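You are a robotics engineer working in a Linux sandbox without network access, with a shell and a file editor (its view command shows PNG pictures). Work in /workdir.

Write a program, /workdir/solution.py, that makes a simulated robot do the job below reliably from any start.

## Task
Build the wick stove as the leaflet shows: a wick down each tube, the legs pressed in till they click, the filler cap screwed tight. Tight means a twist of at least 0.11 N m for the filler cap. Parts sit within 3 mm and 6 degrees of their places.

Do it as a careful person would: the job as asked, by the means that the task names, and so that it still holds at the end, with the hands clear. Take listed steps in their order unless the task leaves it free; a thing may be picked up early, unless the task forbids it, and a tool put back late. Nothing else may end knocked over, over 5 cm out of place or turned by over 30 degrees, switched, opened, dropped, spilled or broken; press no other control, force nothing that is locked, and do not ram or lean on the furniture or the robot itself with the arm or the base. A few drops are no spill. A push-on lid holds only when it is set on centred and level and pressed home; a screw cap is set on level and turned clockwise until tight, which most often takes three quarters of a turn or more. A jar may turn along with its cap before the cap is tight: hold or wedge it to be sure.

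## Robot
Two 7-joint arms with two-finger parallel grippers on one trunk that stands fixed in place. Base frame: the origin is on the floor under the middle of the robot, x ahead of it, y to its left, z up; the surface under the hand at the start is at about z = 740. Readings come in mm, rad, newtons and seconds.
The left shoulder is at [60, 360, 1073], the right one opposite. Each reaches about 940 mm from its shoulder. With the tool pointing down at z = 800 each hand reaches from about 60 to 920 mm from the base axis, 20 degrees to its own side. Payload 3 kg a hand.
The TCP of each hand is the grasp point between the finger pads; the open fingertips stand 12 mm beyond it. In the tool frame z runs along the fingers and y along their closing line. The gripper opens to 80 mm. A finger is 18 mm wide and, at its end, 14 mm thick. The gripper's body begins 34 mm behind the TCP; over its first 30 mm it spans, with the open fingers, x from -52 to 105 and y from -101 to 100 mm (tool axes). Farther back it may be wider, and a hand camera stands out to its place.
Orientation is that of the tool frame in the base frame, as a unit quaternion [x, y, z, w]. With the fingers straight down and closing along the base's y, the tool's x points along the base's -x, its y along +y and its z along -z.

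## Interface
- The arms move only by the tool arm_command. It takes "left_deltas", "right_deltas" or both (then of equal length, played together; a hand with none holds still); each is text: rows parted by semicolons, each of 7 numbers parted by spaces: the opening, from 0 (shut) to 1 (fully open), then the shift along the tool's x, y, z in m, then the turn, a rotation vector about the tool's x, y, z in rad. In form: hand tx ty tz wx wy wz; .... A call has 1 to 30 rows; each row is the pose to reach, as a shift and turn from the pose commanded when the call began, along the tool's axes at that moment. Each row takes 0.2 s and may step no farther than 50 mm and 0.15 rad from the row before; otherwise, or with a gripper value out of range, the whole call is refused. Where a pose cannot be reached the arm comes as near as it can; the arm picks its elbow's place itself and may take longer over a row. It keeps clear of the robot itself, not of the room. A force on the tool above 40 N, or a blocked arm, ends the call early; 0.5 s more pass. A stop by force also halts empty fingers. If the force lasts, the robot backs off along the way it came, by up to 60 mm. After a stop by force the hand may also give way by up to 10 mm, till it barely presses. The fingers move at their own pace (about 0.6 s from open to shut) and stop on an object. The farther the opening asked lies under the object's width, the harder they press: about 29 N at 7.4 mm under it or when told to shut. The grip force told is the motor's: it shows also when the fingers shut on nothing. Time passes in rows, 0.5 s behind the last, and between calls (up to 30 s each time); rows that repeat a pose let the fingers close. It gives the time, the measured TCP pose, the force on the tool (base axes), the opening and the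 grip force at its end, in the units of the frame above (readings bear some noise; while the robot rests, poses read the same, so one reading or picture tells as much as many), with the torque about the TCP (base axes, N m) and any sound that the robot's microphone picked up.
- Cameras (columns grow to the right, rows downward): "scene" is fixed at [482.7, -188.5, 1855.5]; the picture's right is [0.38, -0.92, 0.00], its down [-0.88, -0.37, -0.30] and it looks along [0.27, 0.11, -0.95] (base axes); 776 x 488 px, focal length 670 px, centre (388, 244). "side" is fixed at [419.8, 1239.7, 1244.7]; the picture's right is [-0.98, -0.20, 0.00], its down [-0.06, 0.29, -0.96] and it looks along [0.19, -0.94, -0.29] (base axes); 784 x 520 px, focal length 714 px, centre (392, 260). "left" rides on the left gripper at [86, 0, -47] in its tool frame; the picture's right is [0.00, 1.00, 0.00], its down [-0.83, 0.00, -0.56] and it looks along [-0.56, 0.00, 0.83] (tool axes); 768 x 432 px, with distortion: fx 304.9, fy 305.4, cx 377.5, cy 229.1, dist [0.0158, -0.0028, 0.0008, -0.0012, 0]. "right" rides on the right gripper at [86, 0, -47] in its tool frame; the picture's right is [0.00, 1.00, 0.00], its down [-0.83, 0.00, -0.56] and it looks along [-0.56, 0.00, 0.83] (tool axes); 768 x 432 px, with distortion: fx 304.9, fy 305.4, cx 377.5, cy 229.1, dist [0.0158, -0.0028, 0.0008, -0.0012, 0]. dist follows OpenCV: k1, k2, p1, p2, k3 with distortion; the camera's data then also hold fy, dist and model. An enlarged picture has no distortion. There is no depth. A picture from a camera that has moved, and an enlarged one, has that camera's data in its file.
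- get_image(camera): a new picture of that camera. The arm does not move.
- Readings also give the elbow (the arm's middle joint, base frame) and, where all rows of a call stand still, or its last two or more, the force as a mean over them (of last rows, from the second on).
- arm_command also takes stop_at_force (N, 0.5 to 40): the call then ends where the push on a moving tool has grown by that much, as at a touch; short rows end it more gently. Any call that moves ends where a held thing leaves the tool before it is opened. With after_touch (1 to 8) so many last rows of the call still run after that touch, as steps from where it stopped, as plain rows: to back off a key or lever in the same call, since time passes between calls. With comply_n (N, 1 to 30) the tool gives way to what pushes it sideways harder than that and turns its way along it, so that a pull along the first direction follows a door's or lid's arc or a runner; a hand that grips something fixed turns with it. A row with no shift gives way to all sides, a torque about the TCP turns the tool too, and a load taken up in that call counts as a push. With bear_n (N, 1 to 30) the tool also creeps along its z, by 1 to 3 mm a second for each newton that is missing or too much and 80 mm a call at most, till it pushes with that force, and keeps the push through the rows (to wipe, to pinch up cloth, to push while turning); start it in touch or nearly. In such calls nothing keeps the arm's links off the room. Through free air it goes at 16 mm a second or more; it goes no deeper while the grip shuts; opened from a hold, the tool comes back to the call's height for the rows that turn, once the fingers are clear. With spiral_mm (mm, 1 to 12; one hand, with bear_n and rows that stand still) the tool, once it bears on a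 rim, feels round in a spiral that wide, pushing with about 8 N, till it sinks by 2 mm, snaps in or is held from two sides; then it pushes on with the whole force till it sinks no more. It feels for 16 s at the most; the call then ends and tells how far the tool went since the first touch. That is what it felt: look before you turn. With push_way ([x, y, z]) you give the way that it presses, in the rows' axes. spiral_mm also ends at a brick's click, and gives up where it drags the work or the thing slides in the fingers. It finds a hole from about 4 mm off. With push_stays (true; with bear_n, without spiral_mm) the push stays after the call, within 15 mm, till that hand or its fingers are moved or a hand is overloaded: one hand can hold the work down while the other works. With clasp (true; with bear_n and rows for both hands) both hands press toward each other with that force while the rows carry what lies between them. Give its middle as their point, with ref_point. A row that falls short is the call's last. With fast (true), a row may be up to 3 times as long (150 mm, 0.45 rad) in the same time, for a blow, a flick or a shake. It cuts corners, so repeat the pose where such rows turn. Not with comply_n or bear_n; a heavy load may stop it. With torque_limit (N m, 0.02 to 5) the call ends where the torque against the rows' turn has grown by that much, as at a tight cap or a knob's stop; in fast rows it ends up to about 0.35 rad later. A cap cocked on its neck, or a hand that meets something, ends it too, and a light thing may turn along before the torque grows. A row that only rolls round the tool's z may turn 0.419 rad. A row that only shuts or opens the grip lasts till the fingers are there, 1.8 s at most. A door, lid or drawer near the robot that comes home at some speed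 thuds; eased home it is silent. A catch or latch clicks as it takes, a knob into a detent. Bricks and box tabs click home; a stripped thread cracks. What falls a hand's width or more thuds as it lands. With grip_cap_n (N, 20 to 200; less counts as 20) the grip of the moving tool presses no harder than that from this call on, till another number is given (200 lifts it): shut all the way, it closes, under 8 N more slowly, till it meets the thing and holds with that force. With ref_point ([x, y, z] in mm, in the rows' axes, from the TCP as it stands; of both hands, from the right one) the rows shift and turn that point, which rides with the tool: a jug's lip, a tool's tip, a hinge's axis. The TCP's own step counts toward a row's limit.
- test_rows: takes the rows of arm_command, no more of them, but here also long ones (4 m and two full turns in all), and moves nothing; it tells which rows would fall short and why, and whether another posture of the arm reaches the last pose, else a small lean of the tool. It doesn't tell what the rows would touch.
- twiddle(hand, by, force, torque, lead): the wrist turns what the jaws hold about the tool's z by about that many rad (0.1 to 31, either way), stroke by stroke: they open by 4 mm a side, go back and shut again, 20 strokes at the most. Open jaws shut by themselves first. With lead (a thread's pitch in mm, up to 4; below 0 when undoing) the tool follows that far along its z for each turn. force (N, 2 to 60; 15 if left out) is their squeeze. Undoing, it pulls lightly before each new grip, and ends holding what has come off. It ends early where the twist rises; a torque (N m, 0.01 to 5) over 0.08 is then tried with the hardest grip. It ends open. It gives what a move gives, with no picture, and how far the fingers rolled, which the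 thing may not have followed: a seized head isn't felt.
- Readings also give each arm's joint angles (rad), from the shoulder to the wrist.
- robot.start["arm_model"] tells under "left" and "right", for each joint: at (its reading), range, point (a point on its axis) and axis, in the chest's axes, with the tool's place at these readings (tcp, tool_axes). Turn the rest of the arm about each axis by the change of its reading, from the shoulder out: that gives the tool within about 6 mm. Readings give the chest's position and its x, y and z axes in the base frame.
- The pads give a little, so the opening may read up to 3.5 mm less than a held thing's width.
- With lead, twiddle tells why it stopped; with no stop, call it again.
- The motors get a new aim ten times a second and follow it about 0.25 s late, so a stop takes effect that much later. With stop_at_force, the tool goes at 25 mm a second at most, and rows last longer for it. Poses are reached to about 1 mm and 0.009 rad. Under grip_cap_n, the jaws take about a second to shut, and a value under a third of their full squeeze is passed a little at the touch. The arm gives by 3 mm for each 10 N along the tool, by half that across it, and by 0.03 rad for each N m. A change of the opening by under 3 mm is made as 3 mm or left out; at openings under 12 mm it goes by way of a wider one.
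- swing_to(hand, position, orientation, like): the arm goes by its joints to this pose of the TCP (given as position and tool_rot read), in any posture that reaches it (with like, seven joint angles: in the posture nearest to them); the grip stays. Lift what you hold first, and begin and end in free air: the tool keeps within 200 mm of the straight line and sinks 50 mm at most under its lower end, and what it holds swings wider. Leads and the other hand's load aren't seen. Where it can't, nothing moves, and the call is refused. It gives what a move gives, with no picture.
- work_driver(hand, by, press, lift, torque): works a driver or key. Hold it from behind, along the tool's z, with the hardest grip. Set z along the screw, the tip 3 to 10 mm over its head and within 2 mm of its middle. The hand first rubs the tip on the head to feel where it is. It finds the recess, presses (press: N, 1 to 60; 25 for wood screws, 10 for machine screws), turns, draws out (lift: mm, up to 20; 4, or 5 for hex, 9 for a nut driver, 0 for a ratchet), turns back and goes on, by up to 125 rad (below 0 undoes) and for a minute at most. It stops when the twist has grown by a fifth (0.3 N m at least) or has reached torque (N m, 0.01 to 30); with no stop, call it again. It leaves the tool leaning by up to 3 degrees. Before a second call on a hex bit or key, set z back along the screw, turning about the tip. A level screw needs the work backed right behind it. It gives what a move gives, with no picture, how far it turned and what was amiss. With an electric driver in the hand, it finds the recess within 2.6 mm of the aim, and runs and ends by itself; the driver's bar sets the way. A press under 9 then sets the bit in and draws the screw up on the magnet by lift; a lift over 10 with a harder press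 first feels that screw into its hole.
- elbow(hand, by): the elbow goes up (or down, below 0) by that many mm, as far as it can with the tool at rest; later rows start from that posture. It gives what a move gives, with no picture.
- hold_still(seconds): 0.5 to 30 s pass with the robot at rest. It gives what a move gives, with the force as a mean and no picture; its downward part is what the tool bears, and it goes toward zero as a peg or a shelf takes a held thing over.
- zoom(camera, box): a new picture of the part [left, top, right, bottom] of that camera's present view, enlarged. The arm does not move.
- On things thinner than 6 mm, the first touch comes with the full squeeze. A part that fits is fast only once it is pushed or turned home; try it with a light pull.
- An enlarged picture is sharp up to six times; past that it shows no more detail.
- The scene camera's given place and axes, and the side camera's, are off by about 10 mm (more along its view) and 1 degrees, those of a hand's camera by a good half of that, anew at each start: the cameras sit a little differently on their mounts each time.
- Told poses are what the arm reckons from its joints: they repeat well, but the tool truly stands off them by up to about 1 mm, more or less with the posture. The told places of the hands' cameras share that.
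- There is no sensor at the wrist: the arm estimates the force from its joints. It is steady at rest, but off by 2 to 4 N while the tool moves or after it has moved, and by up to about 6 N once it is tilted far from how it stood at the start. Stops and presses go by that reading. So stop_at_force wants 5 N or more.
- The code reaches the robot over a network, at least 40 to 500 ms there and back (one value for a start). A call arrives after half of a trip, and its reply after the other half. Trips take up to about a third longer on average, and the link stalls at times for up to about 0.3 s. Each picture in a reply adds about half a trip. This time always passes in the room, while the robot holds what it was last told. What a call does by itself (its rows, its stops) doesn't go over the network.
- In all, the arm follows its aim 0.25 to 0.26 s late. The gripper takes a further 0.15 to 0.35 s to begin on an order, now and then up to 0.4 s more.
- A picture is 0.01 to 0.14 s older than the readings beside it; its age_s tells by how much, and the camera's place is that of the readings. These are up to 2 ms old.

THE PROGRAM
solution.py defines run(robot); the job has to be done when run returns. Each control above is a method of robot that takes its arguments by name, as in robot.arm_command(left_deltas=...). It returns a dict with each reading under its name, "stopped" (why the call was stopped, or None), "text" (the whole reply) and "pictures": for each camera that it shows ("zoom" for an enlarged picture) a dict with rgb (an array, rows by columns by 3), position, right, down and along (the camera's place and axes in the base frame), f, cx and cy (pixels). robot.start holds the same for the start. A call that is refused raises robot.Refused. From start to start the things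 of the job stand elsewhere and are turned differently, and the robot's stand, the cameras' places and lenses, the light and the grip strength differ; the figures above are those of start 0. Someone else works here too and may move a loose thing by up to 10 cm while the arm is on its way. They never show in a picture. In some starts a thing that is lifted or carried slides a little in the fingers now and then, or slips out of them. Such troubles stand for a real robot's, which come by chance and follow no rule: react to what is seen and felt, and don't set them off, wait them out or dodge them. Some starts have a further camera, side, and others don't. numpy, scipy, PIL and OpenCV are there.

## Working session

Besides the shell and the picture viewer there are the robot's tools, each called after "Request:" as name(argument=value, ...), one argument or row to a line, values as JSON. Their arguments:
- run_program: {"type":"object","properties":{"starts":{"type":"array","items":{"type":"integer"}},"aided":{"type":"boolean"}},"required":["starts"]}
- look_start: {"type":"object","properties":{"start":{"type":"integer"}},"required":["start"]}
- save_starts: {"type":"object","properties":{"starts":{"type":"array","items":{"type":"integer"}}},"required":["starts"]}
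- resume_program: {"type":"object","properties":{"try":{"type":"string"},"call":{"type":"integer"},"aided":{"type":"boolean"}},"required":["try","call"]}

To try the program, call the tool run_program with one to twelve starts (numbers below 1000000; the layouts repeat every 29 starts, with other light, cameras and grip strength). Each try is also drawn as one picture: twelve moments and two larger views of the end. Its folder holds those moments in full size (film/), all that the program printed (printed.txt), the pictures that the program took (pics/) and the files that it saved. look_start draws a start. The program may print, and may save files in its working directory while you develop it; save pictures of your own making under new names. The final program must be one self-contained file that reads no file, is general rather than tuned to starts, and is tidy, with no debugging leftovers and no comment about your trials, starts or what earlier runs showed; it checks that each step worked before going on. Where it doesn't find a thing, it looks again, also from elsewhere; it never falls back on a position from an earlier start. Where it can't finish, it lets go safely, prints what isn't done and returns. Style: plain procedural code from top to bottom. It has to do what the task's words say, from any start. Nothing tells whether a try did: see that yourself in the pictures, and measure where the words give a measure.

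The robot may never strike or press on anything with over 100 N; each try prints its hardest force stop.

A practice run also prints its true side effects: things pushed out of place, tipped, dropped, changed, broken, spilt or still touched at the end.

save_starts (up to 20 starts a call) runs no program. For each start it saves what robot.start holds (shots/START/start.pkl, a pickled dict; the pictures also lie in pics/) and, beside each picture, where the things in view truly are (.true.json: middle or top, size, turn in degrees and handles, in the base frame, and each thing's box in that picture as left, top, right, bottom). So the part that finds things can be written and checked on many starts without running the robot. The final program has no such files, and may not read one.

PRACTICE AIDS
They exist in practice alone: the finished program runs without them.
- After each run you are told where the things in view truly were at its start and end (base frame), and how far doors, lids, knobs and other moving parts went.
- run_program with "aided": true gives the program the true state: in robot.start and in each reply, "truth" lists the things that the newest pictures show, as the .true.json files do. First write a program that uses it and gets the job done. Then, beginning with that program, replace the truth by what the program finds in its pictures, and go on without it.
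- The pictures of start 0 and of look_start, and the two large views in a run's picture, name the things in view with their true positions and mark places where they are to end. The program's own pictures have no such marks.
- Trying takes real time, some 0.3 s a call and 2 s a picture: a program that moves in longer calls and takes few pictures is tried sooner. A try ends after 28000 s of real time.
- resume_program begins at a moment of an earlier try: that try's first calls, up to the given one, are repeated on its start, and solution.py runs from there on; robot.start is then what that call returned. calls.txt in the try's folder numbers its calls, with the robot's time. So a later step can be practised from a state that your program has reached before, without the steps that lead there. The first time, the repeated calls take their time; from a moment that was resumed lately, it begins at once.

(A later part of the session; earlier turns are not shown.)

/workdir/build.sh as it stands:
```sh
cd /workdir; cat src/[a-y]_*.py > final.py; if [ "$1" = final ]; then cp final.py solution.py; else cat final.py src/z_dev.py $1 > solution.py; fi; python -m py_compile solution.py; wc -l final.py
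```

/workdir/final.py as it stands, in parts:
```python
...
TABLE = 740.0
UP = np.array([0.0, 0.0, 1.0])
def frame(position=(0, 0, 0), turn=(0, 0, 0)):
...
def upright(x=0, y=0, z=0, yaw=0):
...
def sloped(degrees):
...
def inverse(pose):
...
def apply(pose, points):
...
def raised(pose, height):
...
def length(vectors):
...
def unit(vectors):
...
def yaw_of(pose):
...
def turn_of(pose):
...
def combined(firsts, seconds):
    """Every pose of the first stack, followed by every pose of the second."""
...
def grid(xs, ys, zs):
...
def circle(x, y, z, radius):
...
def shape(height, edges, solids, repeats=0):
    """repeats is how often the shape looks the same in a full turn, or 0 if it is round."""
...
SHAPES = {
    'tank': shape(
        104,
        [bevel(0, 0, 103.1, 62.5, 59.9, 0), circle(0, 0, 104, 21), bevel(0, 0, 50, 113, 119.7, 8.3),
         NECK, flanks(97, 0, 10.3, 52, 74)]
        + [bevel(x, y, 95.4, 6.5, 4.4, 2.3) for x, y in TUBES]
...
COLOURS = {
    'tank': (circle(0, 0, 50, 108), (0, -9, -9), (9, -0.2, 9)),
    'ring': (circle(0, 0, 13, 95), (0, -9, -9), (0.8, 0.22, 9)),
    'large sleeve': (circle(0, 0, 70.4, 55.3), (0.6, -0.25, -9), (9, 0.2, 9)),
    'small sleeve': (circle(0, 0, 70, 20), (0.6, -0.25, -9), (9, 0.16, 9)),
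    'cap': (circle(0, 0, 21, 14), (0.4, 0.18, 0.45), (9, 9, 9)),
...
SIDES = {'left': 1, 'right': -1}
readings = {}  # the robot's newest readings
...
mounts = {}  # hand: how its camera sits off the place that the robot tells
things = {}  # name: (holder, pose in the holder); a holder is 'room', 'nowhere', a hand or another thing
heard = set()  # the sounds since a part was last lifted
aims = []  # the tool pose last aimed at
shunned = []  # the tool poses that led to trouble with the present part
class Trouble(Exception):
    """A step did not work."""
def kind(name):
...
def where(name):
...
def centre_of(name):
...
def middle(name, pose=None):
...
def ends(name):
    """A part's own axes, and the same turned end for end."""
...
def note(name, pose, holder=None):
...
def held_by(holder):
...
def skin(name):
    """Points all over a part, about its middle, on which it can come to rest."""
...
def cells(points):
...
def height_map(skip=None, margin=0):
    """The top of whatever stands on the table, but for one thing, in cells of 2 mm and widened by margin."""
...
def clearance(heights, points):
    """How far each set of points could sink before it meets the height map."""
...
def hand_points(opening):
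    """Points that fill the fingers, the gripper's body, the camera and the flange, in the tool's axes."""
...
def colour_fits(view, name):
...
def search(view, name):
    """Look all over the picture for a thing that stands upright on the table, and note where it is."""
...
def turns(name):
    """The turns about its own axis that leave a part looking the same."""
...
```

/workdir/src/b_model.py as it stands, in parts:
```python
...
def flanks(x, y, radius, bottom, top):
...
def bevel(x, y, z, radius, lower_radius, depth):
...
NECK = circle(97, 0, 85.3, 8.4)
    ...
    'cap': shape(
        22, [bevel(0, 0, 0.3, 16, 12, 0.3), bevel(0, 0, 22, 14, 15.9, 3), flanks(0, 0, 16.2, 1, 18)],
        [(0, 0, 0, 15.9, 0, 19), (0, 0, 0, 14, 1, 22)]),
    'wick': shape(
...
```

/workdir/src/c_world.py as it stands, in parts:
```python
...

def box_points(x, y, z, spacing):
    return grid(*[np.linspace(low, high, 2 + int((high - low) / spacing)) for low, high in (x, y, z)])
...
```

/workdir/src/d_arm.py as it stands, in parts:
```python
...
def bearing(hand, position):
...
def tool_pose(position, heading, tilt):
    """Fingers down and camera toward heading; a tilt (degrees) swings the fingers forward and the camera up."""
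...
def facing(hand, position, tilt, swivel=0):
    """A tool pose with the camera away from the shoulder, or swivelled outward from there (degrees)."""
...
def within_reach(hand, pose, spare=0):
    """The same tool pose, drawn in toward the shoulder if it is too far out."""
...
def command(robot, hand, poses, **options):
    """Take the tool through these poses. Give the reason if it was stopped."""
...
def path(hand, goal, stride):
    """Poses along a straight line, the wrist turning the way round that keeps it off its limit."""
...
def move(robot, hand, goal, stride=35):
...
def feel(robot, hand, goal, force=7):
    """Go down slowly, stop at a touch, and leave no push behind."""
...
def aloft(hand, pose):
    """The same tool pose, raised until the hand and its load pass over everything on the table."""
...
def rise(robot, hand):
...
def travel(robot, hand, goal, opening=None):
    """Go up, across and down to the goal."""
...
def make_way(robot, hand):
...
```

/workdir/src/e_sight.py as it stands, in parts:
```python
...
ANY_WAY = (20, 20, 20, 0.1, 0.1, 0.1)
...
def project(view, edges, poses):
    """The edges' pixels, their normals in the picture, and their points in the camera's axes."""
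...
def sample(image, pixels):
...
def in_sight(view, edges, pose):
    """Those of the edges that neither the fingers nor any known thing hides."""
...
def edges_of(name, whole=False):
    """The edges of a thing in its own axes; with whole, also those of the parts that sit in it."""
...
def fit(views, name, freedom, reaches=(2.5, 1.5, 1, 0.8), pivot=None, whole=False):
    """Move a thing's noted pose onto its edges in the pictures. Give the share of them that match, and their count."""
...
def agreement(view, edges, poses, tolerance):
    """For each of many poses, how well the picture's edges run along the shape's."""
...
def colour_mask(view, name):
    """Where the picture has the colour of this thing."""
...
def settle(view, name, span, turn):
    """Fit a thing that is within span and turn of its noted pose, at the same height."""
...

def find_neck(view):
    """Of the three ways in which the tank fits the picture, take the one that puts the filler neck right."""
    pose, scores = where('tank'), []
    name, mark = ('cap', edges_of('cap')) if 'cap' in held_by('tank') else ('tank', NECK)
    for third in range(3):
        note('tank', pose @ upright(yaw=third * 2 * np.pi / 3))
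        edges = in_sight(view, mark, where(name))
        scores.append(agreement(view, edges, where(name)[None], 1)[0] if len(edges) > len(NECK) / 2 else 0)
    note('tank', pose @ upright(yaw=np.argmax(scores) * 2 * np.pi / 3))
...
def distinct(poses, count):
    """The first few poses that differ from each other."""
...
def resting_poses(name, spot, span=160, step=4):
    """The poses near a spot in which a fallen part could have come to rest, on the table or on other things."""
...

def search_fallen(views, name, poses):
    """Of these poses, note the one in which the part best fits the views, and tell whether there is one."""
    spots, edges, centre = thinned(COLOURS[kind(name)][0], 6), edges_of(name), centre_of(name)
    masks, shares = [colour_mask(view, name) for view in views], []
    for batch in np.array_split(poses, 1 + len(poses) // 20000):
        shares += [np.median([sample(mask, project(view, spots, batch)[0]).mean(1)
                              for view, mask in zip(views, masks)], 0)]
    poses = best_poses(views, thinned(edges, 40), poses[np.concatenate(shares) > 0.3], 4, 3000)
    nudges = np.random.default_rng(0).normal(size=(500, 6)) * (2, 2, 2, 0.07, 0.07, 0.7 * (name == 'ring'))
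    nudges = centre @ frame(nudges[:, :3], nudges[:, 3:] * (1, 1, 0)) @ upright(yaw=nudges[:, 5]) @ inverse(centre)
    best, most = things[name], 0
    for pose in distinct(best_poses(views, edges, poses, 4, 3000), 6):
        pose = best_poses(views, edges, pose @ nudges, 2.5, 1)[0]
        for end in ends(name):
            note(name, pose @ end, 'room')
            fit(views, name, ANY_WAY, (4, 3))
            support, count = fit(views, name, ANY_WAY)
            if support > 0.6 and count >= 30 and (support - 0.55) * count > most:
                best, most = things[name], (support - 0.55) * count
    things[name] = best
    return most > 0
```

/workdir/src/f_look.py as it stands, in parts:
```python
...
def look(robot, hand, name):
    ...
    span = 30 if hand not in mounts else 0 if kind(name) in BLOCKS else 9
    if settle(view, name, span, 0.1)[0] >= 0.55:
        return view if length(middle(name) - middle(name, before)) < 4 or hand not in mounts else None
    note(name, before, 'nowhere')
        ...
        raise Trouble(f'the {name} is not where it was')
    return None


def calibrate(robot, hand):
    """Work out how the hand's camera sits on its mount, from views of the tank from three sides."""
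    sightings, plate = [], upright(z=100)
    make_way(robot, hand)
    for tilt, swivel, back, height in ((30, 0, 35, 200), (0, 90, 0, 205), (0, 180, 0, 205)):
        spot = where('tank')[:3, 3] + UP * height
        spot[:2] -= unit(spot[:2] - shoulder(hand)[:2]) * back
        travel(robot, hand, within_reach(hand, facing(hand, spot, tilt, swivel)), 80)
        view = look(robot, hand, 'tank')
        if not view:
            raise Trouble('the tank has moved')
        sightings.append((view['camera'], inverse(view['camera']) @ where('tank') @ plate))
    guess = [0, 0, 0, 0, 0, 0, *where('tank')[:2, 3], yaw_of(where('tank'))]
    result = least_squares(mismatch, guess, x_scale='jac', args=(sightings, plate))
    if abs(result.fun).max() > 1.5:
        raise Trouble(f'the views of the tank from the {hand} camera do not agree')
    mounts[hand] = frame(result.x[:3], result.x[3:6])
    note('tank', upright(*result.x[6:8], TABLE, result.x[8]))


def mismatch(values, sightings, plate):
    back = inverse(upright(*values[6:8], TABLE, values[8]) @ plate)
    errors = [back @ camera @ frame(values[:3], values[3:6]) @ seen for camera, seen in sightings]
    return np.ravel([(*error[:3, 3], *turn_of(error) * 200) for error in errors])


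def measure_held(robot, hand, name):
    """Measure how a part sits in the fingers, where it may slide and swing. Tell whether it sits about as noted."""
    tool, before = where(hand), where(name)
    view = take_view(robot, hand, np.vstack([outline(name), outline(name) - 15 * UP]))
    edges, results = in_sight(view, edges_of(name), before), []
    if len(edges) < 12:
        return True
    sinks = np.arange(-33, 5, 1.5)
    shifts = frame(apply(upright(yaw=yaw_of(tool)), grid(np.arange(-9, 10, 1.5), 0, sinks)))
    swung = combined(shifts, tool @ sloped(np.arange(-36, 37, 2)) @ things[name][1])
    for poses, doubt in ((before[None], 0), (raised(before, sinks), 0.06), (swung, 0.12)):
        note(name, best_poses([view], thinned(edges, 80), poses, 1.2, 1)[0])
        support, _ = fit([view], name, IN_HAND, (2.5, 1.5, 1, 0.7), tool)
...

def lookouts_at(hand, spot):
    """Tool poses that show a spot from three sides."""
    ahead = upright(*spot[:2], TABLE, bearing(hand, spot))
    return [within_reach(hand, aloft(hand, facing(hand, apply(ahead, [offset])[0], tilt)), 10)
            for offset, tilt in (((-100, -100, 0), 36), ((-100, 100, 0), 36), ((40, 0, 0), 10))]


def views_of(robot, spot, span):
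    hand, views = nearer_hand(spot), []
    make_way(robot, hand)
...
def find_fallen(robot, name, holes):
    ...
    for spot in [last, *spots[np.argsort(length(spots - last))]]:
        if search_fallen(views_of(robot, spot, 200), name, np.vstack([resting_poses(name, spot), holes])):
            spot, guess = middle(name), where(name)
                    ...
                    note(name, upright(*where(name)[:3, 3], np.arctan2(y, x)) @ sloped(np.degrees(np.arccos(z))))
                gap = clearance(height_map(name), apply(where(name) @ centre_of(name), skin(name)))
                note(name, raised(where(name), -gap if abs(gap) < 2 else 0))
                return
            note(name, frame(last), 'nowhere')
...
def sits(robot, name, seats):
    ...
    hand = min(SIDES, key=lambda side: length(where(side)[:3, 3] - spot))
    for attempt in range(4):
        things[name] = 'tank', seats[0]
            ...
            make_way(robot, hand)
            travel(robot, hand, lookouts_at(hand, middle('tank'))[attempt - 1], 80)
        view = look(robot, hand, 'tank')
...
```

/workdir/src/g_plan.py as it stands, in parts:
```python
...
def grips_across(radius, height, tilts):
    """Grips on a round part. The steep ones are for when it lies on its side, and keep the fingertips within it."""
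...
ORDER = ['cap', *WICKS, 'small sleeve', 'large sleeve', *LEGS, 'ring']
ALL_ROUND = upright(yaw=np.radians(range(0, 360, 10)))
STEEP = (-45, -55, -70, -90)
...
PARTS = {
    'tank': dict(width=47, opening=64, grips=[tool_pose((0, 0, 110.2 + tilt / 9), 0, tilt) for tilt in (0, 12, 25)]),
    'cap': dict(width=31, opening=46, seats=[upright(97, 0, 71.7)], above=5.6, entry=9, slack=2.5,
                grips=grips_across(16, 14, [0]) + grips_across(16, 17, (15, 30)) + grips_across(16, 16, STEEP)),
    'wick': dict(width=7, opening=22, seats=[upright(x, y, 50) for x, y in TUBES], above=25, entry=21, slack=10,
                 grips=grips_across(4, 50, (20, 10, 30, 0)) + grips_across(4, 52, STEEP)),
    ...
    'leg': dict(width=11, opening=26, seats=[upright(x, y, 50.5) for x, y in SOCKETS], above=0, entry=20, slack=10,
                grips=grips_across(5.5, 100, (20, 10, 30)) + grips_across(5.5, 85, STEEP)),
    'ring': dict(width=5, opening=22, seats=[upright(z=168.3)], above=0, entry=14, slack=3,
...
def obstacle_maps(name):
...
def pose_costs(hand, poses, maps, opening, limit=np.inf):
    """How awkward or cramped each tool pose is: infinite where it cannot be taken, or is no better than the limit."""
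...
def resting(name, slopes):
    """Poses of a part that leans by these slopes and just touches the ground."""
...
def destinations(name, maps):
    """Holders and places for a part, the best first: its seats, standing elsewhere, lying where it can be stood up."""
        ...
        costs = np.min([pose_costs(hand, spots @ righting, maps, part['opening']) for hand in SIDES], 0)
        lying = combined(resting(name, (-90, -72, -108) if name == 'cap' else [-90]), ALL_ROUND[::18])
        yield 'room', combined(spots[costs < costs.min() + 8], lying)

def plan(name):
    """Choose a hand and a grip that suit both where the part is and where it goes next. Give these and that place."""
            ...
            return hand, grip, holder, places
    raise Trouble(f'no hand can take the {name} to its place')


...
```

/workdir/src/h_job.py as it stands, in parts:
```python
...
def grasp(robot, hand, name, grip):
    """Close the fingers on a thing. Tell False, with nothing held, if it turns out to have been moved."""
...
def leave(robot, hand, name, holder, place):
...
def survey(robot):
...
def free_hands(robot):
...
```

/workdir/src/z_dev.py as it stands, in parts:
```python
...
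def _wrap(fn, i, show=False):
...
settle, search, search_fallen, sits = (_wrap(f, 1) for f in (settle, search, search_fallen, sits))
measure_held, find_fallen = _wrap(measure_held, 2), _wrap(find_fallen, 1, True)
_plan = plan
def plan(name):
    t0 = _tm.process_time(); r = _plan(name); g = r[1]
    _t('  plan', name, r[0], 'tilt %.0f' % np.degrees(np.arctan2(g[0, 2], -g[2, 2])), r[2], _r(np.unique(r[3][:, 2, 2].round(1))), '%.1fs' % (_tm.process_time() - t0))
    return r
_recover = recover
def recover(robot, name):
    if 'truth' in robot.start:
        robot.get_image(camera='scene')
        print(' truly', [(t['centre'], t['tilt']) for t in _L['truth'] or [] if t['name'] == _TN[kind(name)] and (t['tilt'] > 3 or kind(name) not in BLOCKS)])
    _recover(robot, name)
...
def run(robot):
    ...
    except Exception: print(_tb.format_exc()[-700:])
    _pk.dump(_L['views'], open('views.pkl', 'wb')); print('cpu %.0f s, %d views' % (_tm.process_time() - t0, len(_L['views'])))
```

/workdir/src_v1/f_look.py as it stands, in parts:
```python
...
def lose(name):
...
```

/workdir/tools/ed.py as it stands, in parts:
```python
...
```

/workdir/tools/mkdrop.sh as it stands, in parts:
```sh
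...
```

View /workdir/tmp/a.png

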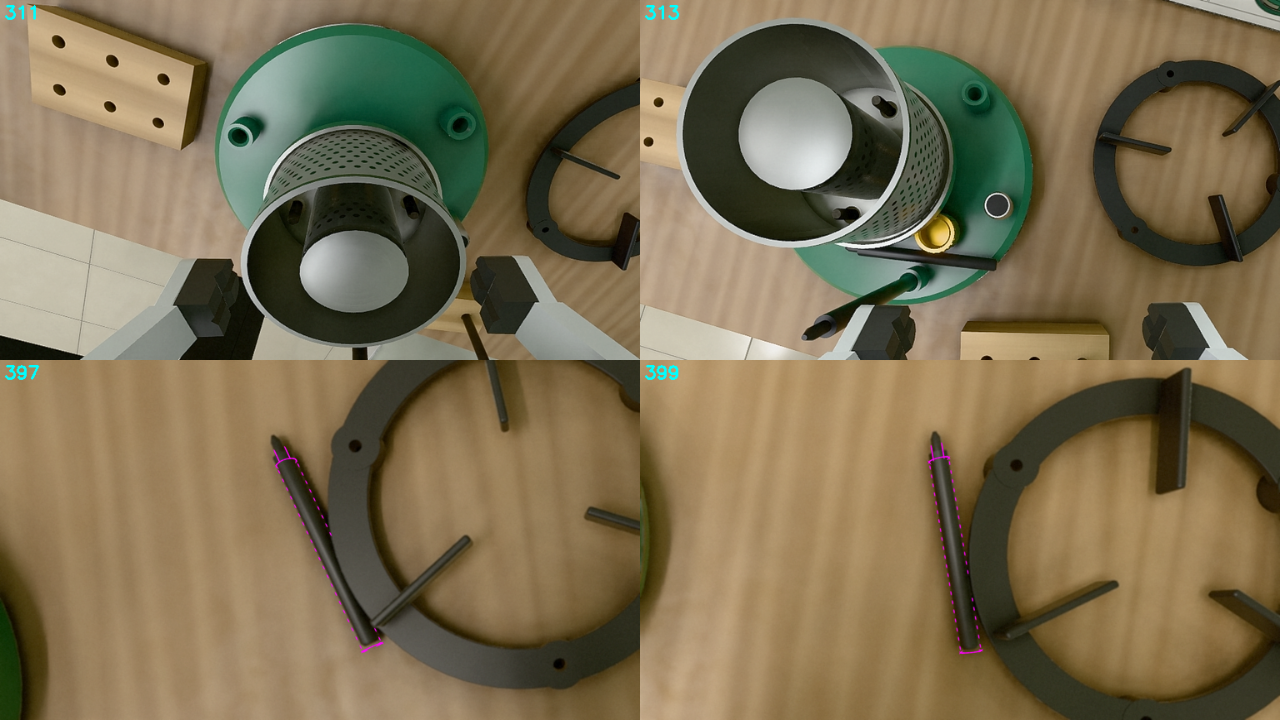

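```bash
cd /workdir && python - <<'EOF'
exec(open('/workdir/tools/ed.py').read())
swap('e_sight.py', 'best_poses', '''
def best_two(scores):
    """The mean of the two best views' scores, since a thing may be hidden in the others."""
    return np.sort(scores, 0)[-2:].mean(0)


def best_poses(views, edges, poses, tolerance, count):
    """The poses that agree best with the views, the best first."""
    if not len(poses):
        return poses
    return poses[np.argsort(-best_two([agreement(view, edges, poses, tolerance) for view in views]))[:count]]


def evidence(views, name, poses, tolerance):
    """For poses close to the noted one: how much the edges in sight speak for each, or else against it."""
    total = np.zeros(len(poses))
    for view in views:
        edges = in_sight(view, edges_of(name), where(name))
        if len(edges):
            total += len(edges) * (agreement(view, edges, poses, tolerance) - 0.3)
    return total
''')
swap('e_sight.py', 'search_fallen', '''
def search_fallen(views, name, poses):
    """Of these poses, note the one in which the part best fits the views, and tell whether there is one."""
    spots, edges, centre = thinned(COLOURS[kind(name)][0], 6), edges_of(name), centre_of(name)
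    masks, shares = [colour_mask(view, name) for view in views], []
    for batch in np.array_split(poses, 1 + len(poses) // 20000):
        shares += [best_two([sample(mask, project(view, spots, batch)[0]).mean(1) for view, mask in zip(views, masks)])]
    poses = best_poses(views, thinned(edges, 40), poses[np.concatenate(shares) > 0.4], 4, 3000)
    nudges = np.random.default_rng(0).normal(size=(500, 6)) * (2, 2, 2, 0.07, 0.07, 0.7 * (name == 'ring'))
    nudges = centre @ frame(nudges[:, :3], nudges[:, 3:] * (1, 1, 0)) @ upright(yaw=nudges[:, 5]) @ inverse(centre)
    lengthwise = raised(np.eye(4), np.linspace(-0.2, 0.2, 41) * SHAPES[kind(name)]['height'])
    best, most = things[name], 0
    for pose in distinct(best_poses(views, edges, poses, 4, 3000), 8):
        note(name, best_poses(views, edges, pose @ nudges, 2.5, 1)[0], 'room')
        fit(views, name, ANY_WAY, (4, 3, 2))
        for way_up in where(name) @ ends(name):
            note(name, way_up)
            note(name, way_up @ lengthwise[evidence(views, name, way_up @ lengthwise, 1.5).argmax()])
            support, count = fit(views, name, ANY_WAY)
            weight = evidence(views, name, where(name)[None], 0.7)[0]
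            if support > 0.6 and count >= 30 and weight > most:
                best, most = things[name], weight
    things[name] = best
    return most > 0
''')
swap('f_look.py', 'lookouts_at', '''
def lookouts_at(hand, spot):
    """Tool poses that show a spot from four sides, keeping off the leaflet and the walls."""
    ahead, poses = upright(*spot[:2], TABLE + 240, bearing(hand, spot)), []
    for x, y, tilt in ((-120, -90, 36), (-120, 90, 36), (20, 90, 10), (20, -90, 10)):
        position = apply(ahead, [(x, y, 0)])[0].clip((500, -410, 0), (820, 430, 2000))
        poses.append(within_reach(hand, aloft(hand, facing(hand, position, tilt)), 10))
    return poses
''')
sub('f_look.py', "for attempt in range(4):", "for attempt in range(5):")
sub('f_look.py', "lookouts_at(hand, middle('tank'))[attempt - 1]", "lookouts_at(hand, middle('tank'))[attempt - 2]")
sub('f_look.py', "    if settle(view, name, span, 0.1)[0] >= 0.55:\n", "    littered = name == 'tank' and set(held_by('nowhere')) & set(ORDER)\n    if settle(view, name, span, 0.1)[0] >= (0.43 if littered else 0.55):\n")
sub('g_plan.py', "    raise Trouble(f'no hand can take the {name} to its place')\n", '''    return None


def way_out(name):
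    """The shifts, one after the other, by which a cramped part slides into the open. A lying one goes lengthwise."""
    axis, heights = where(name)[:3, 2], height_map(name)
    points = apply(where(name) @ centre_of(name), skin(name))
    turns_off = upright(yaw=np.radians([0, 8, -8, 180, 188, 172])) if abs(axis[2]) < 0.9 else ALL_ROUND
    ways = turns_off[:, :3, :3] @ unit(axis * (1, 1, 0) + (1e-3, 0, 0))
    shifts = ways[:, None] * np.arange(0, 121, 5)[:, None]
    gaps, x, y = clearance(heights, points + shifts[..., None, :]), *cells(points + shifts[..., None, :]).T
    distances = 2 * cv2.distanceTransform(np.uint8(heights < points[:, 2].min() + 4), cv2.DIST_L2, 5)
    worth = distances[y, x].clip(0, 50).mean(0).T - 0.05 * length(shifts) - 0.3 * gaps.clip(0)
    middles = middle(name) + shifts
    worth -= 0.5 * ((570 - middles[..., 0]).clip(0) + (length(middles[..., :2]) - 830).clip(0))
    worth[(gaps > min(0, gaps[0, 0]) - 2).cumprod(1) == 0] = worth[:, :3] = -np.inf
    way, step = np.unravel_index(worth.argmax(), worth.shape)
    return shifts[way, :step + 1]


def plan_drag(name):
    """A hand, a tool pose in which its shut fingertips press on a part, and the shifts that drag it into the open."""
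    shifts, maps, (_, _, _, radius, bottom, top) = way_out(name), obstacle_maps(name), SHAPES[kind(name)]['solids'][0]
    if abs(where(name)[2, 2]) < 0.9:
        spots = apply(where(name), np.outer(np.linspace(bottom + 5, top - 5, 5), UP)) + radius * UP
    else:
        spots = apply(where(name), thinned(circle(0, 0, top if where(name)[2, 2] > 0 else bottom, radius - 9), 5)[:, :3])
    tools = combined(ALL_ROUND[::2], [tool_pose((0, 0, 0), 0, tilt) for tilt in (0, 15, 30, -15)])
    poses = combined(frame(spots), combined(tools, frame(grid((0, 7, -7), (0, 11, -11), -12))))
    handicaps = length(apply(poses, [(0, 0, 12)])[:, 0] - middle(name)) / 10 + 10 * abs(poses[:, 2, 0])
    least, best = np.inf, None
    for hand in SIDES if len(shifts) > 1 else []:
        costs = handicaps.copy()
        for shift in thinned(shifts, 4):
            open_ = costs < least
            costs[open_] += pose_costs(hand, frame(shift - UP) @ poses[open_], maps, 0) / 4 if open_.any() else 0
        if costs.min() < least:
            least, best = costs.min(), (hand, poses[costs.argmin()], shifts)
    return best
''')
sub('g_plan.py', "grips_across(16, 17, (15, 30)) + grips_across(16, 16, STEEP))", "grips_across(16, 17, (15, 30)) + grips_across(16, 24, (0, 15, 30))\n                + grips_across(16, 16, STEEP))")
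sub('g_plan.py', "grips_across(5.5, 100, (20, 10, 30)) + grips_across(5.5, 85, STEEP))", "grips_across(5.5, 100, (20, 10, 30)) + grips_across(5.5, 105, STEEP)\n                + grips_across(5.5, 80, STEEP))")
swap('h_job.py', 'pick', '''
def drag(robot, name):
    """Draw a part that the fingers cannot get round into the open, under the shut fingertips."""
    choice = plan_drag(name)
    if not choice:
        raise Trouble(f'no hand gets at the {name}')
    hand, pose, shifts = choice
    aims[:] = [pose]
    make_way(robot, hand)
    travel(robot, hand, raised(pose, 15), 1)
    feel(robot, hand, raised(pose, -3), 6)
    note(name, frame(shifts[-1]) @ where(name), 'nowhere')
    command(robot, hand, frame(shifts - 2.5 * UP) @ where(hand), stop_at_force=20)
    rise(robot, hand)


def pick(robot, name):
    """Lift a part. Give the hand that has it, and the holder and places that this grip suits."""
    for _ in range(6):
        choice = plan(name)
        if not choice:
            drag(robot, name)
            raise Trouble(f'the {name} was too cramped to grip')
        hand, grip, holder, places = choice
        if grasp(robot, hand, name, grip):
            note(name, where(name), hand)
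            heard.clear()
            move(robot, hand, raised(where(hand), 30), 10)
            rise(robot, hand)
            measure_held(robot, hand, name)
            return hand, holder, places
    raise Trouble(f'the {name} does not stay put')
''')
sub('z_dev.py', "r = _plan(name); g = r[1]\n", "r = _plan(name)\n    _L.setdefault('plans', []).append(dict(n=_L['n'], name=name, **_state()))\n    if not r: return r\n    g = r[1]\n")
sub('z_dev.py', "    _pk.dump(_L['views']", "    _pk.dump(_L.get('plans'), open('plans.pkl', 'wb')); _pk.dump(_L['views']")
sub('z_dev.py', '''        print(' truly', ''', '''        _t(' truly', ''')
sub('z_dev.py', "_wrap(find_fallen, 1, True)", "_wrap(find_fallen, 1)")
EOF
cat > dev/drop.py <<'EOF'

# ---- simulated drops (development only): each listed part is let fall at a random point of its carry
_DROP = %s
_rng = None
_set_in, _fit_part, _S = set_in, fit_part, dict(count=0, log='')
_SKIP = [n for n in ORDER if n not in _DROP and '+' + n not in _DROP]
class _End(BaseException): pass
def print(*a): _t('PRINT', *a); 'Traceback' in str(a) + 'x' and _bi.print(*a) or 'Error' in str(a) and _bi.print(*a)
def set_in(robot, hand, name, holder, places):
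    global _rng
    _rng = _rng or np.random.default_rng(int(robot.start['pictures']['left']['rgb'].sum()) + %d)
    if name in _DROP and holder == 'tank':
        goals = where(holder) @ places @ inverse(things[name][1])
        costs = pose_costs(hand, raised(goals, 2), obstacle_maps(name), PARTS[kind(name)]['opening'])
        goal = goals[costs.argmin()]
        if abs(where(name)[2, 2]) < 0.95:      # stand it up first, as a fresh start for the next drop
            holder, places = list(destinations(name, obstacle_maps(name)))[1]
            try: leave(robot, hand, name, holder, _set_in(robot, hand, name, holder, places))
            except Trouble as e:
                if 'out of reach' not in str(e): raise
                _DROP[:] = [n for n in _DROP if n != name]
                return _set_in(robot, hand, name, 'tank', next(destinations(name, None))[1])
            aims.clear(); shunned.clear()
            raise Trouble('STOOD ' + name)
        _DROP.remove(name)
        poses = path(hand, aloft(hand, goal), 35)[:25]
        k = _rng.integers(-2, max(1, len(poses) - 2))
        poses = [where(hand)] * 2 + poses + [poses[-1]] * 3
        rows = [((readings[hand + '_width'] + 8) / 80 if i >= k + 1 else 0, *s[:3, 3] / 1000, *turn_of(s)) for i, s in enumerate(inverse(where(hand)) @ poses)]
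        readings.update(robot.arm_command(**{hand + '_deltas': ';'.join(' '.join('%%.6f' %% v for v in r) for r in rows)}))
        lose(name); aims.clear(); shunned.clear()
        _S['log'] += ' | #%%d %%s' %% (_L['n'], name); _S['count'] = 0
        raise Trouble('DROP ' + name)
    return _set_in(robot, hand, name, holder, places)
def fit_part(robot, name):
    if name in _SKIP: return True
    while True:
        _S['count'] += things[name][0] != 'tank'
        if _S['count'] > 8 or _S['log'].endswith('N N'): _S['log'] += ' GIVE UP'; raise _End()
        try:
            if _fit_part(robot, name): _S['log'] += ' seated'; _S['count'] = 0; return True
            _S['log'] += ' r'
        except (Trouble, robot.Refused) as e:
            print(e); shunned.extend(aims); e = str(e)
            _S['log'] += '' if 'DROP' in e else ' stood' if 'STOOD' in e else ' d' if 'cramped' in e else ' N' if 'nowhere' in e or 'no hand' in e else ' (#%%d %%s)' %% (_L['n'], e[4:50])
        free_hands(robot); survey(robot)
_run0 = _run
def _run(robot):
    try: _run0(robot)
    except _End: pass
    _bi.print(_S['log'])
EOF
cat > tmp/r3.py <<'EOF'
exec(open('tools/off.py').read())
for run,n,name in (('018_start41',81,'cap'),('018_start41',358,'leg 2'),('018_start42',217,'wick 2'),('018_start42',401,'leg 2'),('018_start43',79,'cap')):
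    V=logged(run); i=max(i for i,L in enumerate(V) if L['n']<=n)
    views=[load(V[j]) for j in (i-2,i-1,i)]; t0=time.time()
    r=search_fallen(views,name,np.vstack([resting_poses(name,middle(name),12,2),[where(name)]]))
    print(run,name,r,where(name)[:3,2],true(V[i],name)[1],'%.0fs'%(time.time()-t0)); t0=time.time()
    p=plan(name)
    if p: print('  plan',p[0],p[2],p[1][:3,3])
    else:
        d=plan_drag(name); print('  drag',d and (d[0],d[1][:3,3]-middle(name),d[1][:3,2],d[2][-1]),way_out(name)[-1],'%.0fs'%(time.time()-t0))
EOF
python tmp/r3.py
```

```text
018_start41 cap True [ 0.82 -0.56  0.09] [-1.22  0.42 -1.04] 12s
  drag ('left', array([-10.3 ,   7.87,  27.38]), array([ 0.,  0., -1.]), array([-36.95,  33.68,   0.  ])) [-36.95  33.68   0.  ] 3s
018_start41 leg 2 True [0.85 0.53 0.  ] [2.11 1.7  0.64] 8s
  drag ('right', array([-62.76, -30.23,  17.45]), array([ 0.,  0., -1.]), array([102.06,  63.12,   0.  ])) [102.06  63.12   0.  ] 3s
018_start42 wick 2 True [-0.73  0.68  0.  ] [-0.21  0.77  0.19] 7s
  drag ('right', array([-30.02,  11.67,  16.  ]), array([ 0.,  0., -1.]), array([-65.65,  45.71,   0.  ])) [-65.65  45.71   0.  ] 3s
018_start42 leg 2 True [ 0.94  0.34 -0.  ] [-0.3   1.05  0.52] 7s
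  drag ('right', array([-8.22, 10.77, 17.5 ]), array([ 0.,  0., -1.]), array([-107.62,  -22.77,    0.  ])) [-107.62  -22.77    0.  ] 2s
018_start43 cap True [-0.  0.  1.] [-0.57  1.08 -2.83] 8s
  drag ('right', array([-17.04,  -1.23,  19.99]), array([ 0.,  0., -1.]), array([-73.15,  68.19,   0.  ])) [-73.15  68.19   0.  ] 2s
```

```bash
cd /workdir && python - <<'EOF'
exec(open('/workdir/tools/ed.py').read())
sub('g_plan.py', " - 0.3 * gaps.clip(0)\n", " - 0.6 * gaps.clip(0) / (1 + len(shunned))\n")
EOF
bash tools/mkdrop.sh 0 cap cap cap cap cap cap
```

```text
1417 final.py
```

Request:
run_program(
  starts=[41,43,31],
  aided=true,
)

```text
start 41: the program ran to its end; ended at 983 s after 349 calls; force stops 0; side effects: none; picture: runs/019_start41/film.png
truly, at the start (base frame, mm): stove tank middle [701.0, 100.0, 792.0], turned 180.0 degrees; cotton wick middle [654.0, 390.0, 777.0], turned -83.0 degrees; cotton wick middle [694.0, 395.0, 777.0], turned -83.0 degrees; cotton wick middle [659.0, 350.0, 777.0], turned -83.0 degrees; cotton wick middle [699.0, 355.0, 777.0], turned -83.0 degrees; cotton wick middle [663.0, 311.0, 777.0], turned -83.0 degrees; cotton wick middle [703.0, 315.0, 777.0], turned -83.0 degrees; small burner sleeve middle [733.0, 467.0, 776.0], turned 84.0 degrees; large burner sleeve middle [896.0, 334.0, 775.0], turned -82.0 degrees; pan ring middle [804.0, -222.0, 755.0], turned -61.0 degrees; filler cap middle [581.0, 322.0, 751.0], turned -103.0 degrees; stove leg middle [593.0, -118.0, 811.0], turned -95.0 degrees; stove leg middle [589.0, -162.0, 811.0], turned -95.0 degrees; stove leg middle [585.0, -207.0, 811.0], turned -95.0 degrees; leg block middle [589.0, -162.0, 755.0], turned -95.0 degrees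; wick block middle [679.0, 353.0, 753.0], turned -83.0 degrees
truly, at the end (base frame, mm): 
 | #49 cap | #87 cap d | #148 cap d d d d d d d d GIVE UP

start 43: the program ran to its end; ended at 1185 s after 431 calls; force stops 0; side effects: none; picture: runs/019_start43/film.png
truly, at the start (base frame, mm): stove tank middle [837.0, -42.0, 792.0], turned -6.0 degrees; cotton wick middle [700.0, 224.0, 777.0], turned -89.0 degrees; cotton wick middle [740.0, 225.0, 777.0], turned -89.0 degrees; cotton wick middle [701.0, 184.0, 777.0], turned -89.0 degrees; cotton wick middle [741.0, 185.0, 777.0], turned -89.0 degrees; cotton wick middle [701.0, 144.0, 777.0], turned -89.0 degrees; cotton wick middle [741.0, 145.0, 777.0], turned -89.0 degrees; small burner sleeve middle [704.0, 386.0, 776.0], turned -5.0 degrees; large burner sleeve middle [869.0, 368.0, 775.0], turned 21.0 degrees; pan ring middle [839.0, -304.0, 755.0], turned -176.0 degrees; filler cap middle [560.0, -6.0, 751.0], turned 99.0 degrees; stove leg middle [592.0, -155.0, 811.0], turned -75.0 degrees; stove leg middle [604.0, -198.0, 811.0], turned -75.0 degrees; stove leg middle [616.0, -242.0, 811.0], turned -75.0 degrees; leg block middle [604.0, -198.0, 755.0], turned -75.0 degrees; wick block middle [721.0, 185.0, 753.0], turned -89.0 degrees
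truly, at the end (base frame, mm): stove tank middle [794.0, -67.0, 792.0], turned -118.0 degrees; cotton wick middle [700.0, 224.0, 777.0], turned -89.0 degrees; cotton wick middle [740.0, 225.0, 777.0], turned -89.0 degrees; cotton wick middle [701.0, 184.0, 777.0], turned -89.0 degrees; cotton wick middle [741.0, 185.0, 777.0], turned -89.0 degrees; cotton wick middle [701.0, 144.0, 777.0], turned -89.0 degrees; cotton wick middle [741.0, 145.0, 777.0], turned -89.0 degrees; small burner sleeve middle [704.0, 386.0, 776.0], turned -5.0 degrees; large burner sleeve middle [869.0, 368.0, 775.0], turned 21.0 degrees; pan ring middle [839.0, -304.0, 755.0], turned -176.0 degrees; filler cap middle [564.0, 39.0, 751.0], turned -51.0 degrees; stove leg middle [592.0, -155.0, 811.0], turned -75.0 degrees; stove leg middle [604.0, -198.0, 811.0], turned -75.0 degrees; stove leg middle [616.0, -242.0, 811.0], turned -75.0 degrees; leg block middle [604.0, -198.0, 755.0], turned -75.0 degrees; wick block middle [721.0, 185.0, 753.0], turned -89.0 degrees
 | #56 cap d | #140 cap (#166 tank is not where it was)

start 31: the program ran to its end; ended at 1231 s after 342 calls; force stops 0; side effects: stove cap on the floor; picture: runs/019_start31/film.png
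truly, at the start (base frame, mm): stove tank middle [821.0, -12.0, 792.0], turned -98.0 degrees; cotton wick middle [575.0, 209.0, 777.0], turned -93.0 degrees; cotton wick middle [615.0, 207.0, 777.0], turned -93.0 degrees; cotton wick middle [573.0, 169.0, 777.0], turned -93.0 degrees; cotton wick middle [613.0, 167.0, 777.0], turned -93.0 degrees; cotton wick middle [571.0, 129.0, 777.0], turned -93.0 degrees; cotton wick middle [611.0, 127.0, 777.0], turned -93.0 degrees; small burner sleeve middle [700.0, 451.0, 776.0], turned -32.0 degrees; large burner sleeve middle [830.0, 232.0, 775.0], turned -124.0 degrees; pan ring middle [811.0, -387.0, 755.0], turned 147.0 degrees; filler cap middle [591.0, -392.0, 751.0], turned 2.0 degrees; stove leg middle [618.0, -178.0, 811.0], turned -94.0 degrees; stove leg middle [615.0, -223.0, 811.0], turned -94.0 degrees; stove leg middle [613.0, -268.0, 811.0], turned -94.0 degrees; wick block middle [593.0, 168.0, 753.0], turned -93.0 degrees; leg block middle [615.0, -223.0, 755.0], turned -94.0 degrees
truly, at the end (base frame, mm): stove tank middle [743.0, -32.0, 792.0], turned -112.0 degrees; cotton wick middle [575.0, 209.0, 777.0], turned -93.0 degrees; cotton wick middle [615.0, 207.0, 777.0], turned -93.0 degrees; cotton wick middle [573.0, 169.0, 777.0], turned -93.0 degrees; cotton wick middle [613.0, 167.0, 777.0], turned -93.0 degrees; cotton wick middle [571.0, 129.0, 777.0], turned -93.0 degrees; cotton wick middle [611.0, 127.0, 777.0], turned -93.0 degrees; small burner sleeve middle [700.0, 451.0, 776.0], turned -32.0 degrees; large burner sleeve middle [830.0, 232.0, 775.0], turned -124.0 degrees; pan ring middle [811.0, -387.0, 755.0], turned 147.0 degrees; filler cap middle [1105.0, -659.0, 16.0],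 turned 155.0 degrees; stove leg middle [618.0, -178.0, 811.0], turned -94.0 degrees; stove leg middle [615.0, -223.0, 811.0], turned -94.0 degrees; stove leg middle [613.0, -268.0, 811.0], turned -94.0 degrees; leg block middle [615.0, -223.0, 755.0], turned -94.0 degrees; wick block middle [593.0, 168.0, 753.0], turned -93.0 degrees
 | #55 cap N N GIVE UP
```

```bash
cd /workdir && cat > tools/ev.sh <<'EOF'
# usage: ev.sh run from to : events only
bash /workdir/tools/tr.sh $1 ${2:-0} ${3:-9999} 400 | grep "truly\|find_fallen\| plan \|PRINT\|drag/feel\|/drag [lr]" | sed 's/^ *\([0-9]*\) [0-9.]* /\1 /; s/find_fallen/ff/; s/true-est/e/; s/ g [0-9.]*//; s/PRINT//' | grep -v "too cramped\|/travel/" | cut -c1-${4:-110}
EOF
bash tools/ev.sh 019_start41 0 230; echo; bash tools/ev.sh 019_start43 0 200;  bash tools/tr.sh 019_start43 140 150 | grep tank; echo; bash tools/ev.sh 019_start31 0 70
```

```text
38 plan cap left tilt 0 tank [1] 0.3s
49  DROP cap
52 truly []
77 ff cap at [613,250,755] tilt 1 36s
77 plan cap left tilt 0 tank [1] 0.2s
87  DROP cap
90 truly []
115 ff cap at [588,248,751] tilt 178 34s
118 pick/drag/feel l [588,249,774] F [-0,-0,0] w 0.0 STOP force
119 pick/drag l [585,261,774] F [-0,-3,4] w 0.0 
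122 truly []
138 ff cap at [585,261,755] tilt 1 30s
138 plan cap left tilt 0 tank [1] 0.3s
148  DROP cap
151 truly [([579,237,751],180)]
184 ff cap at [580,237,751] tilt 179 e [-0,-0,-0] tilt 180 61s
187 pick/drag/feel l [579,235,774] F [0,2,1] w 0.0 STOP force
188 pick/drag l [594,238,774] F [-3,0,7] w 0.0 
191 truly [([594,240,751],180)]
207 ff cap at [594,241,751] tilt 178 e [-0,-0,-0] tilt 180 37s
210 pick/drag/feel l [601,242,774] F [0,0,1] w 0.0 STOP force
211 pick/drag l [594,254,774] F [0,-0,5] w 0.0 
213 truly [([587,253,751],180)]
229 ff cap at [588,253,751] tilt 178 e [-0,0,-0] tilt 180 40s

45 plan cap right tilt 0 tank [1] 0.3s
56  DROP cap
59 truly [([599,-35,751],180)]
84 ff cap at [600,-35,751] tilt 179 e [-1,0,-0] tilt 180 36s
89 pick/drag/feel l [593,-32,774] F [0,-0,1] w 0.0 STOP force
90 pick/drag l [566,51,774] F [2,-5,3] w 0.0 
92 truly []
109 ff cap at [574,49,754] tilt 0 26s
129 plan cap left tilt 0 tank [1] 0.3s
140  DROP cap
143 truly [([564,39,751],180)]
166  the tank is not where it was
188  the tank is nowhere to be seen
144 398.7 settle tank [0.04,345] at [749,-29,792] tilt 0 true-est [44,-38,0] tilt 0 0s
145 398.7 search tank 0.0 lost 1s
147 404.9 search tank 0.0 lost 2s
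150 412.1 search tank 0.0 lost 2s

45 plan cap right tilt 0 tank [1] 0.2s
55  DROP cap
58 truly [([792,-510,16],90)]
```

```bash
cd /workdir && cat > tmp/r4.py <<'EOF'
exec(open('tools/off.py').read())
ims=[]
V=logged('019_start43'); i=max(i for i,L in enumerate(V) if L['n']<=109)
for L in V[i-3:i+1]:
    v=load(L); things['cap']=V[i+1]['things']['cap']; im=overlay(v,['cap']); h,w=im.shape[:2]
    c=project(v,edges_of('cap'),where('cap'))[0].mean(0); im=cv2.getRectSubPix(im,(h*2//3,h*2//3),tuple(map(float,c))); ims.append(cv2.resize(im,(300,300)))
L=[L for L in V if L['n']==147][0]; v=load(L); 
_s=settle
def settle(view,name,*a):
    p0=middle(name); r=_s(view,name,*a); print('  cand',p0,middle(name),np.degrees(yaw_of(where(name))).round(),r,colour_fits(view,name)); return r
print(search(v,'tank'), {k:x[0] for k,x in things.items() if k in('cap','tank')})
sheet(ims,4)
EOF
python tmp/r4.py
```

```text
  cand [792.04 -66.41 792.  ] [795.12 -67.09 792.  ] 152.0 (np.float64(0.8338509316770186), 644) True
  cand [787.04 -51.41 792.  ] [789.88 -56.77 792.  ] 150.0 (np.float64(0.3128654970760234), 684) True
  cand [777.04 -71.41 792.  ] [783.06 -66.   792.  ] 145.0 (np.float64(0.29239766081871343), 684) True
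  cand [807.04 -61.41 792.  ] [800.27 -63.88 792.  ] 101.0 (np.float64(0.29892141756548535), 649) True
False {'tank': 'nowhere', 'cap': 'tank'}
```

View /workdir/tmp/a.png

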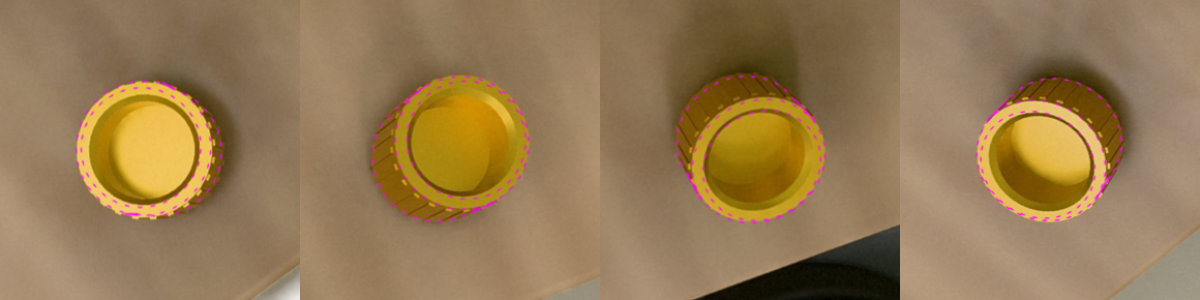

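```bash
cd /workdir && cat >> tools/off.py <<'EOF'
def load_plan(run,n):
    P=[p for p in pickle.load(open('/workdir/runs/%s/plans.pkl'%run,'rb')) if p['n']==n][0]
    things.clear(); things.update(copy.deepcopy(P['things'])); mounts.update(P['mounts']); readings.update(P['readings']); return P['name']
EOF
cat > tmp/r5.py <<'EOF'
exec(open('tools/off.py').read())
# radial edge strength of the inverted cap by depth
for run,n in (('019_start41',184),('019_start43',84)):
    V=logged(run); i=max(i for i,L in enumerate(V) if L['n']<=n); views=[load(L) for L in V[i-3:i+1]]; load_plan(run,n)
    best=[]
    for z in np.arange(-1,24,.5):
        for r in np.arange(9,17,.2):
            best.append((np.mean([agreement(v,circle(0,0,z,r),where('cap')[None],.35)[0] for v in views]),z,r)) if (z<4 or abs(r-11)<.7) and z<21 else 0
    best.sort(reverse=True); out=[]
    for b in best:
        if all(abs(b[1]-o[1])>2.5 or abs(b[2]-o[2])>1.1 for o in out): out.append(b)
    print(np.array(out[:5]).round(2).tolist())
name=load_plan('019_start41',184); maps=obstacle_maps(name)
for h,pl in destinations(name,maps): print(h,len(pl))
print(np.unique(pl[:,:2,3].round(-1),axis=0).tolist()[:8], np.degrees(yaw_of(pl[::6]@sloped(90))).round()[:12])
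for rank,grip in enumerate(combined(ends(name),PARTS['cap']['grips'])):
    poses=where(name)@turns(name)@grip; t=pose_costs('left',poses,maps,46); t[poses[:,2,0]<-.3]=np.inf
    if t.min()<np.inf: s=pose_costs('left',pl@grip,maps,46).reshape(-1,6).min(0); print(rank,t.min().round(1),s,(pl@grip)[:6,2,2],clearance(maps[0],apply((pl@grip)[:6],hand_points(46))))
EOF
python tmp/r5.py
```

```text
[[0.85, -0.5, 16.0], [0.81, 1.5, 11.6], [0.78, 0.0, 13.2], [0.58, 2.5, 16.8], [0.52, 3.0, 12.8]]
[[0.83, 0.0, 16.0], [0.82, 1.5, 11.6], [0.8, 0.5, 13.2], [0.57, 3.0, 16.8], [0.5, 3.5, 12.8]]
tank 36
room 1620
room 30
[[600.0, 190.0], [600.0, 330.0], [610.0, 330.0], [800.0, 290.0]] [-100.  -80.   60.   80.   80.]
10 15.4 [inf inf inf inf inf inf] [ 0.    0.    0.31  0.31 -0.31 -0.31] [-142.18 -142.18 -184.14 -184.14 -105.96 -119.72]
11 8.9 [inf inf inf inf inf inf] [ 0.26 -0.26  0.54  0.05 -0.05 -0.54] [-179.13 -126.15 -241.47 -147.88 -133.32  -96.4 ]
12 11.5 [inf inf inf inf inf inf] [ 0.5  -0.5   0.74 -0.21  0.21 -0.74] [-222.31 -104.85 -271.84 -128.92 -168.61  -69.53]
13 1.5 [inf inf inf inf inf inf] [ 0.    0.    0.31  0.31 -0.31 -0.31] [-142.18 -142.18 -187.23 -187.23 -102.87 -116.63]
14 5.4 [inf inf inf inf inf inf] [ 0.26 -0.26  0.54  0.05 -0.05 -0.54] [-179.13 -126.15 -230.01 -150.04 -131.16  -94.24]
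15 0.9 [inf inf inf inf inf inf] [ 0.5  -0.5   0.74 -0.21  0.21 -0.74] [-222.31 -104.85 -274.   -131.09 -166.45  -67.37]
```

```bash
cd /workdir && python - <<'EOF'
exec(open('/workdir/tools/ed.py').read())
sub('b_model.py', '''        22, [bevel(0, 0, 0.3, 16, 12, 0.3), bevel(0, 0, 22, 14, 15.9, 3), flanks(0, 0, 16.2, 1, 18)],
        [(0, 0, 0, 15.9, 0, 19), (0, 0, 0, 14, 1, 22)]),''', '''        22, [bevel(0, 0, 0, 16, 13.2, 0), circle(0, 0, 1.5, 11.6), bevel(0, 0, 22, 14, 15.9, 3),
             flanks(0, 0, 16.2, 1, 18)],
        [(0, 0, 0, 15.9, 1.5, 19), (0, 0, 13.2, 15.9, 0, 2), (0, 0, 0, 14, 18, 22)]),''')
swap('e_sight.py', 'find_neck', '''
def find_neck(view):
    """Of the three ways in which the tank fits the picture, take the one that puts its neck, bare or capped, right."""
    poses = where('tank') @ upright(yaw=np.radians([0, 120, 240]))
    scores = np.max([agreement(view, mark, poses, 1) for mark in (NECK, bevel(97, 0, 94, 14, 15.9, 3))], 0)
    note('tank', poses[scores.argmax()])
    return scores.max() > 0.4
''')
sub('e_sight.py', "            weight = evidence(views, name, where(name)[None], 0.7)[0]\n", "            weight = evidence(views, name, where(name)[None], 0.7)[0] * (1 if abs(gap_under(name)) < 2 else 0.6)\n")
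sub('c_world.py', "def box_points(", '''def gap_under(name):
    return clearance(height_map(name), apply(where(name) @ centre_of(name), skin(name)))


def box_points(''')
sub('f_look.py', '''                gap = clearance(height_map(name), apply(where(name) @ centre_of(name), skin(name)))
                note(name, raised(where(name), -gap if abs(gap) < 2 else 0))
''', '''                if abs(gap_under(name)) < 2:
                    note(name, raised(where(name), -gap_under(name)))
''')
sub('g_plan.py', "grips_across(16, 24, (0, 15, 30))\n                + grips_across(16, 16, STEEP))", "grips_across(16, 24, (0, 15, 30))\n                + grips_across(16, 21, [53]) + grips_across(16, 16, STEEP))")
sub('g_plan.py', "        lying = combined(resting(name, (-90, -72, -108) if name == 'cap' else [-90]), ALL_ROUND[::18])\n",
"        leeway = {'cap': 7, 'small sleeve': 28}.get(name, 0)\n        lying = combined(resting(name, np.unique([0, leeway, -leeway]) - 90), ALL_ROUND[::18])\n")
EOF
cat > tmp/r6.py <<'EOF'
exec(open('tools/off.py').read())
for run,n in (('019_start41',77),('019_start43',109),('018_start43',79)):
    V=logged(run); i=max(i for i,L in enumerate(V) if L['n']<=n); name='cap'
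    views=[load(L) for L in V[i-(3 if run[2]=='9' else 2):i+1]]
    print(search_fallen(views,name,np.vstack([resting_poses(name,middle(name),12,2),[where(name)]])),where(name)[2,2].round(2),middle(name),end=' ')
    p=plan(name); print(p and (p[0],p[1][:3,2],p[2]))
EOF
python tmp/r6.py; bash tools/mkdrop.sh 1 cap cap cap cap cap
```

```text
True -1.0 [612.76 250.03 751.32] None
True -1.0 [573.65  48.89 751.15] None
True -1.0 [685.58 -85.09 800.8 ] None
1419 final.py
```

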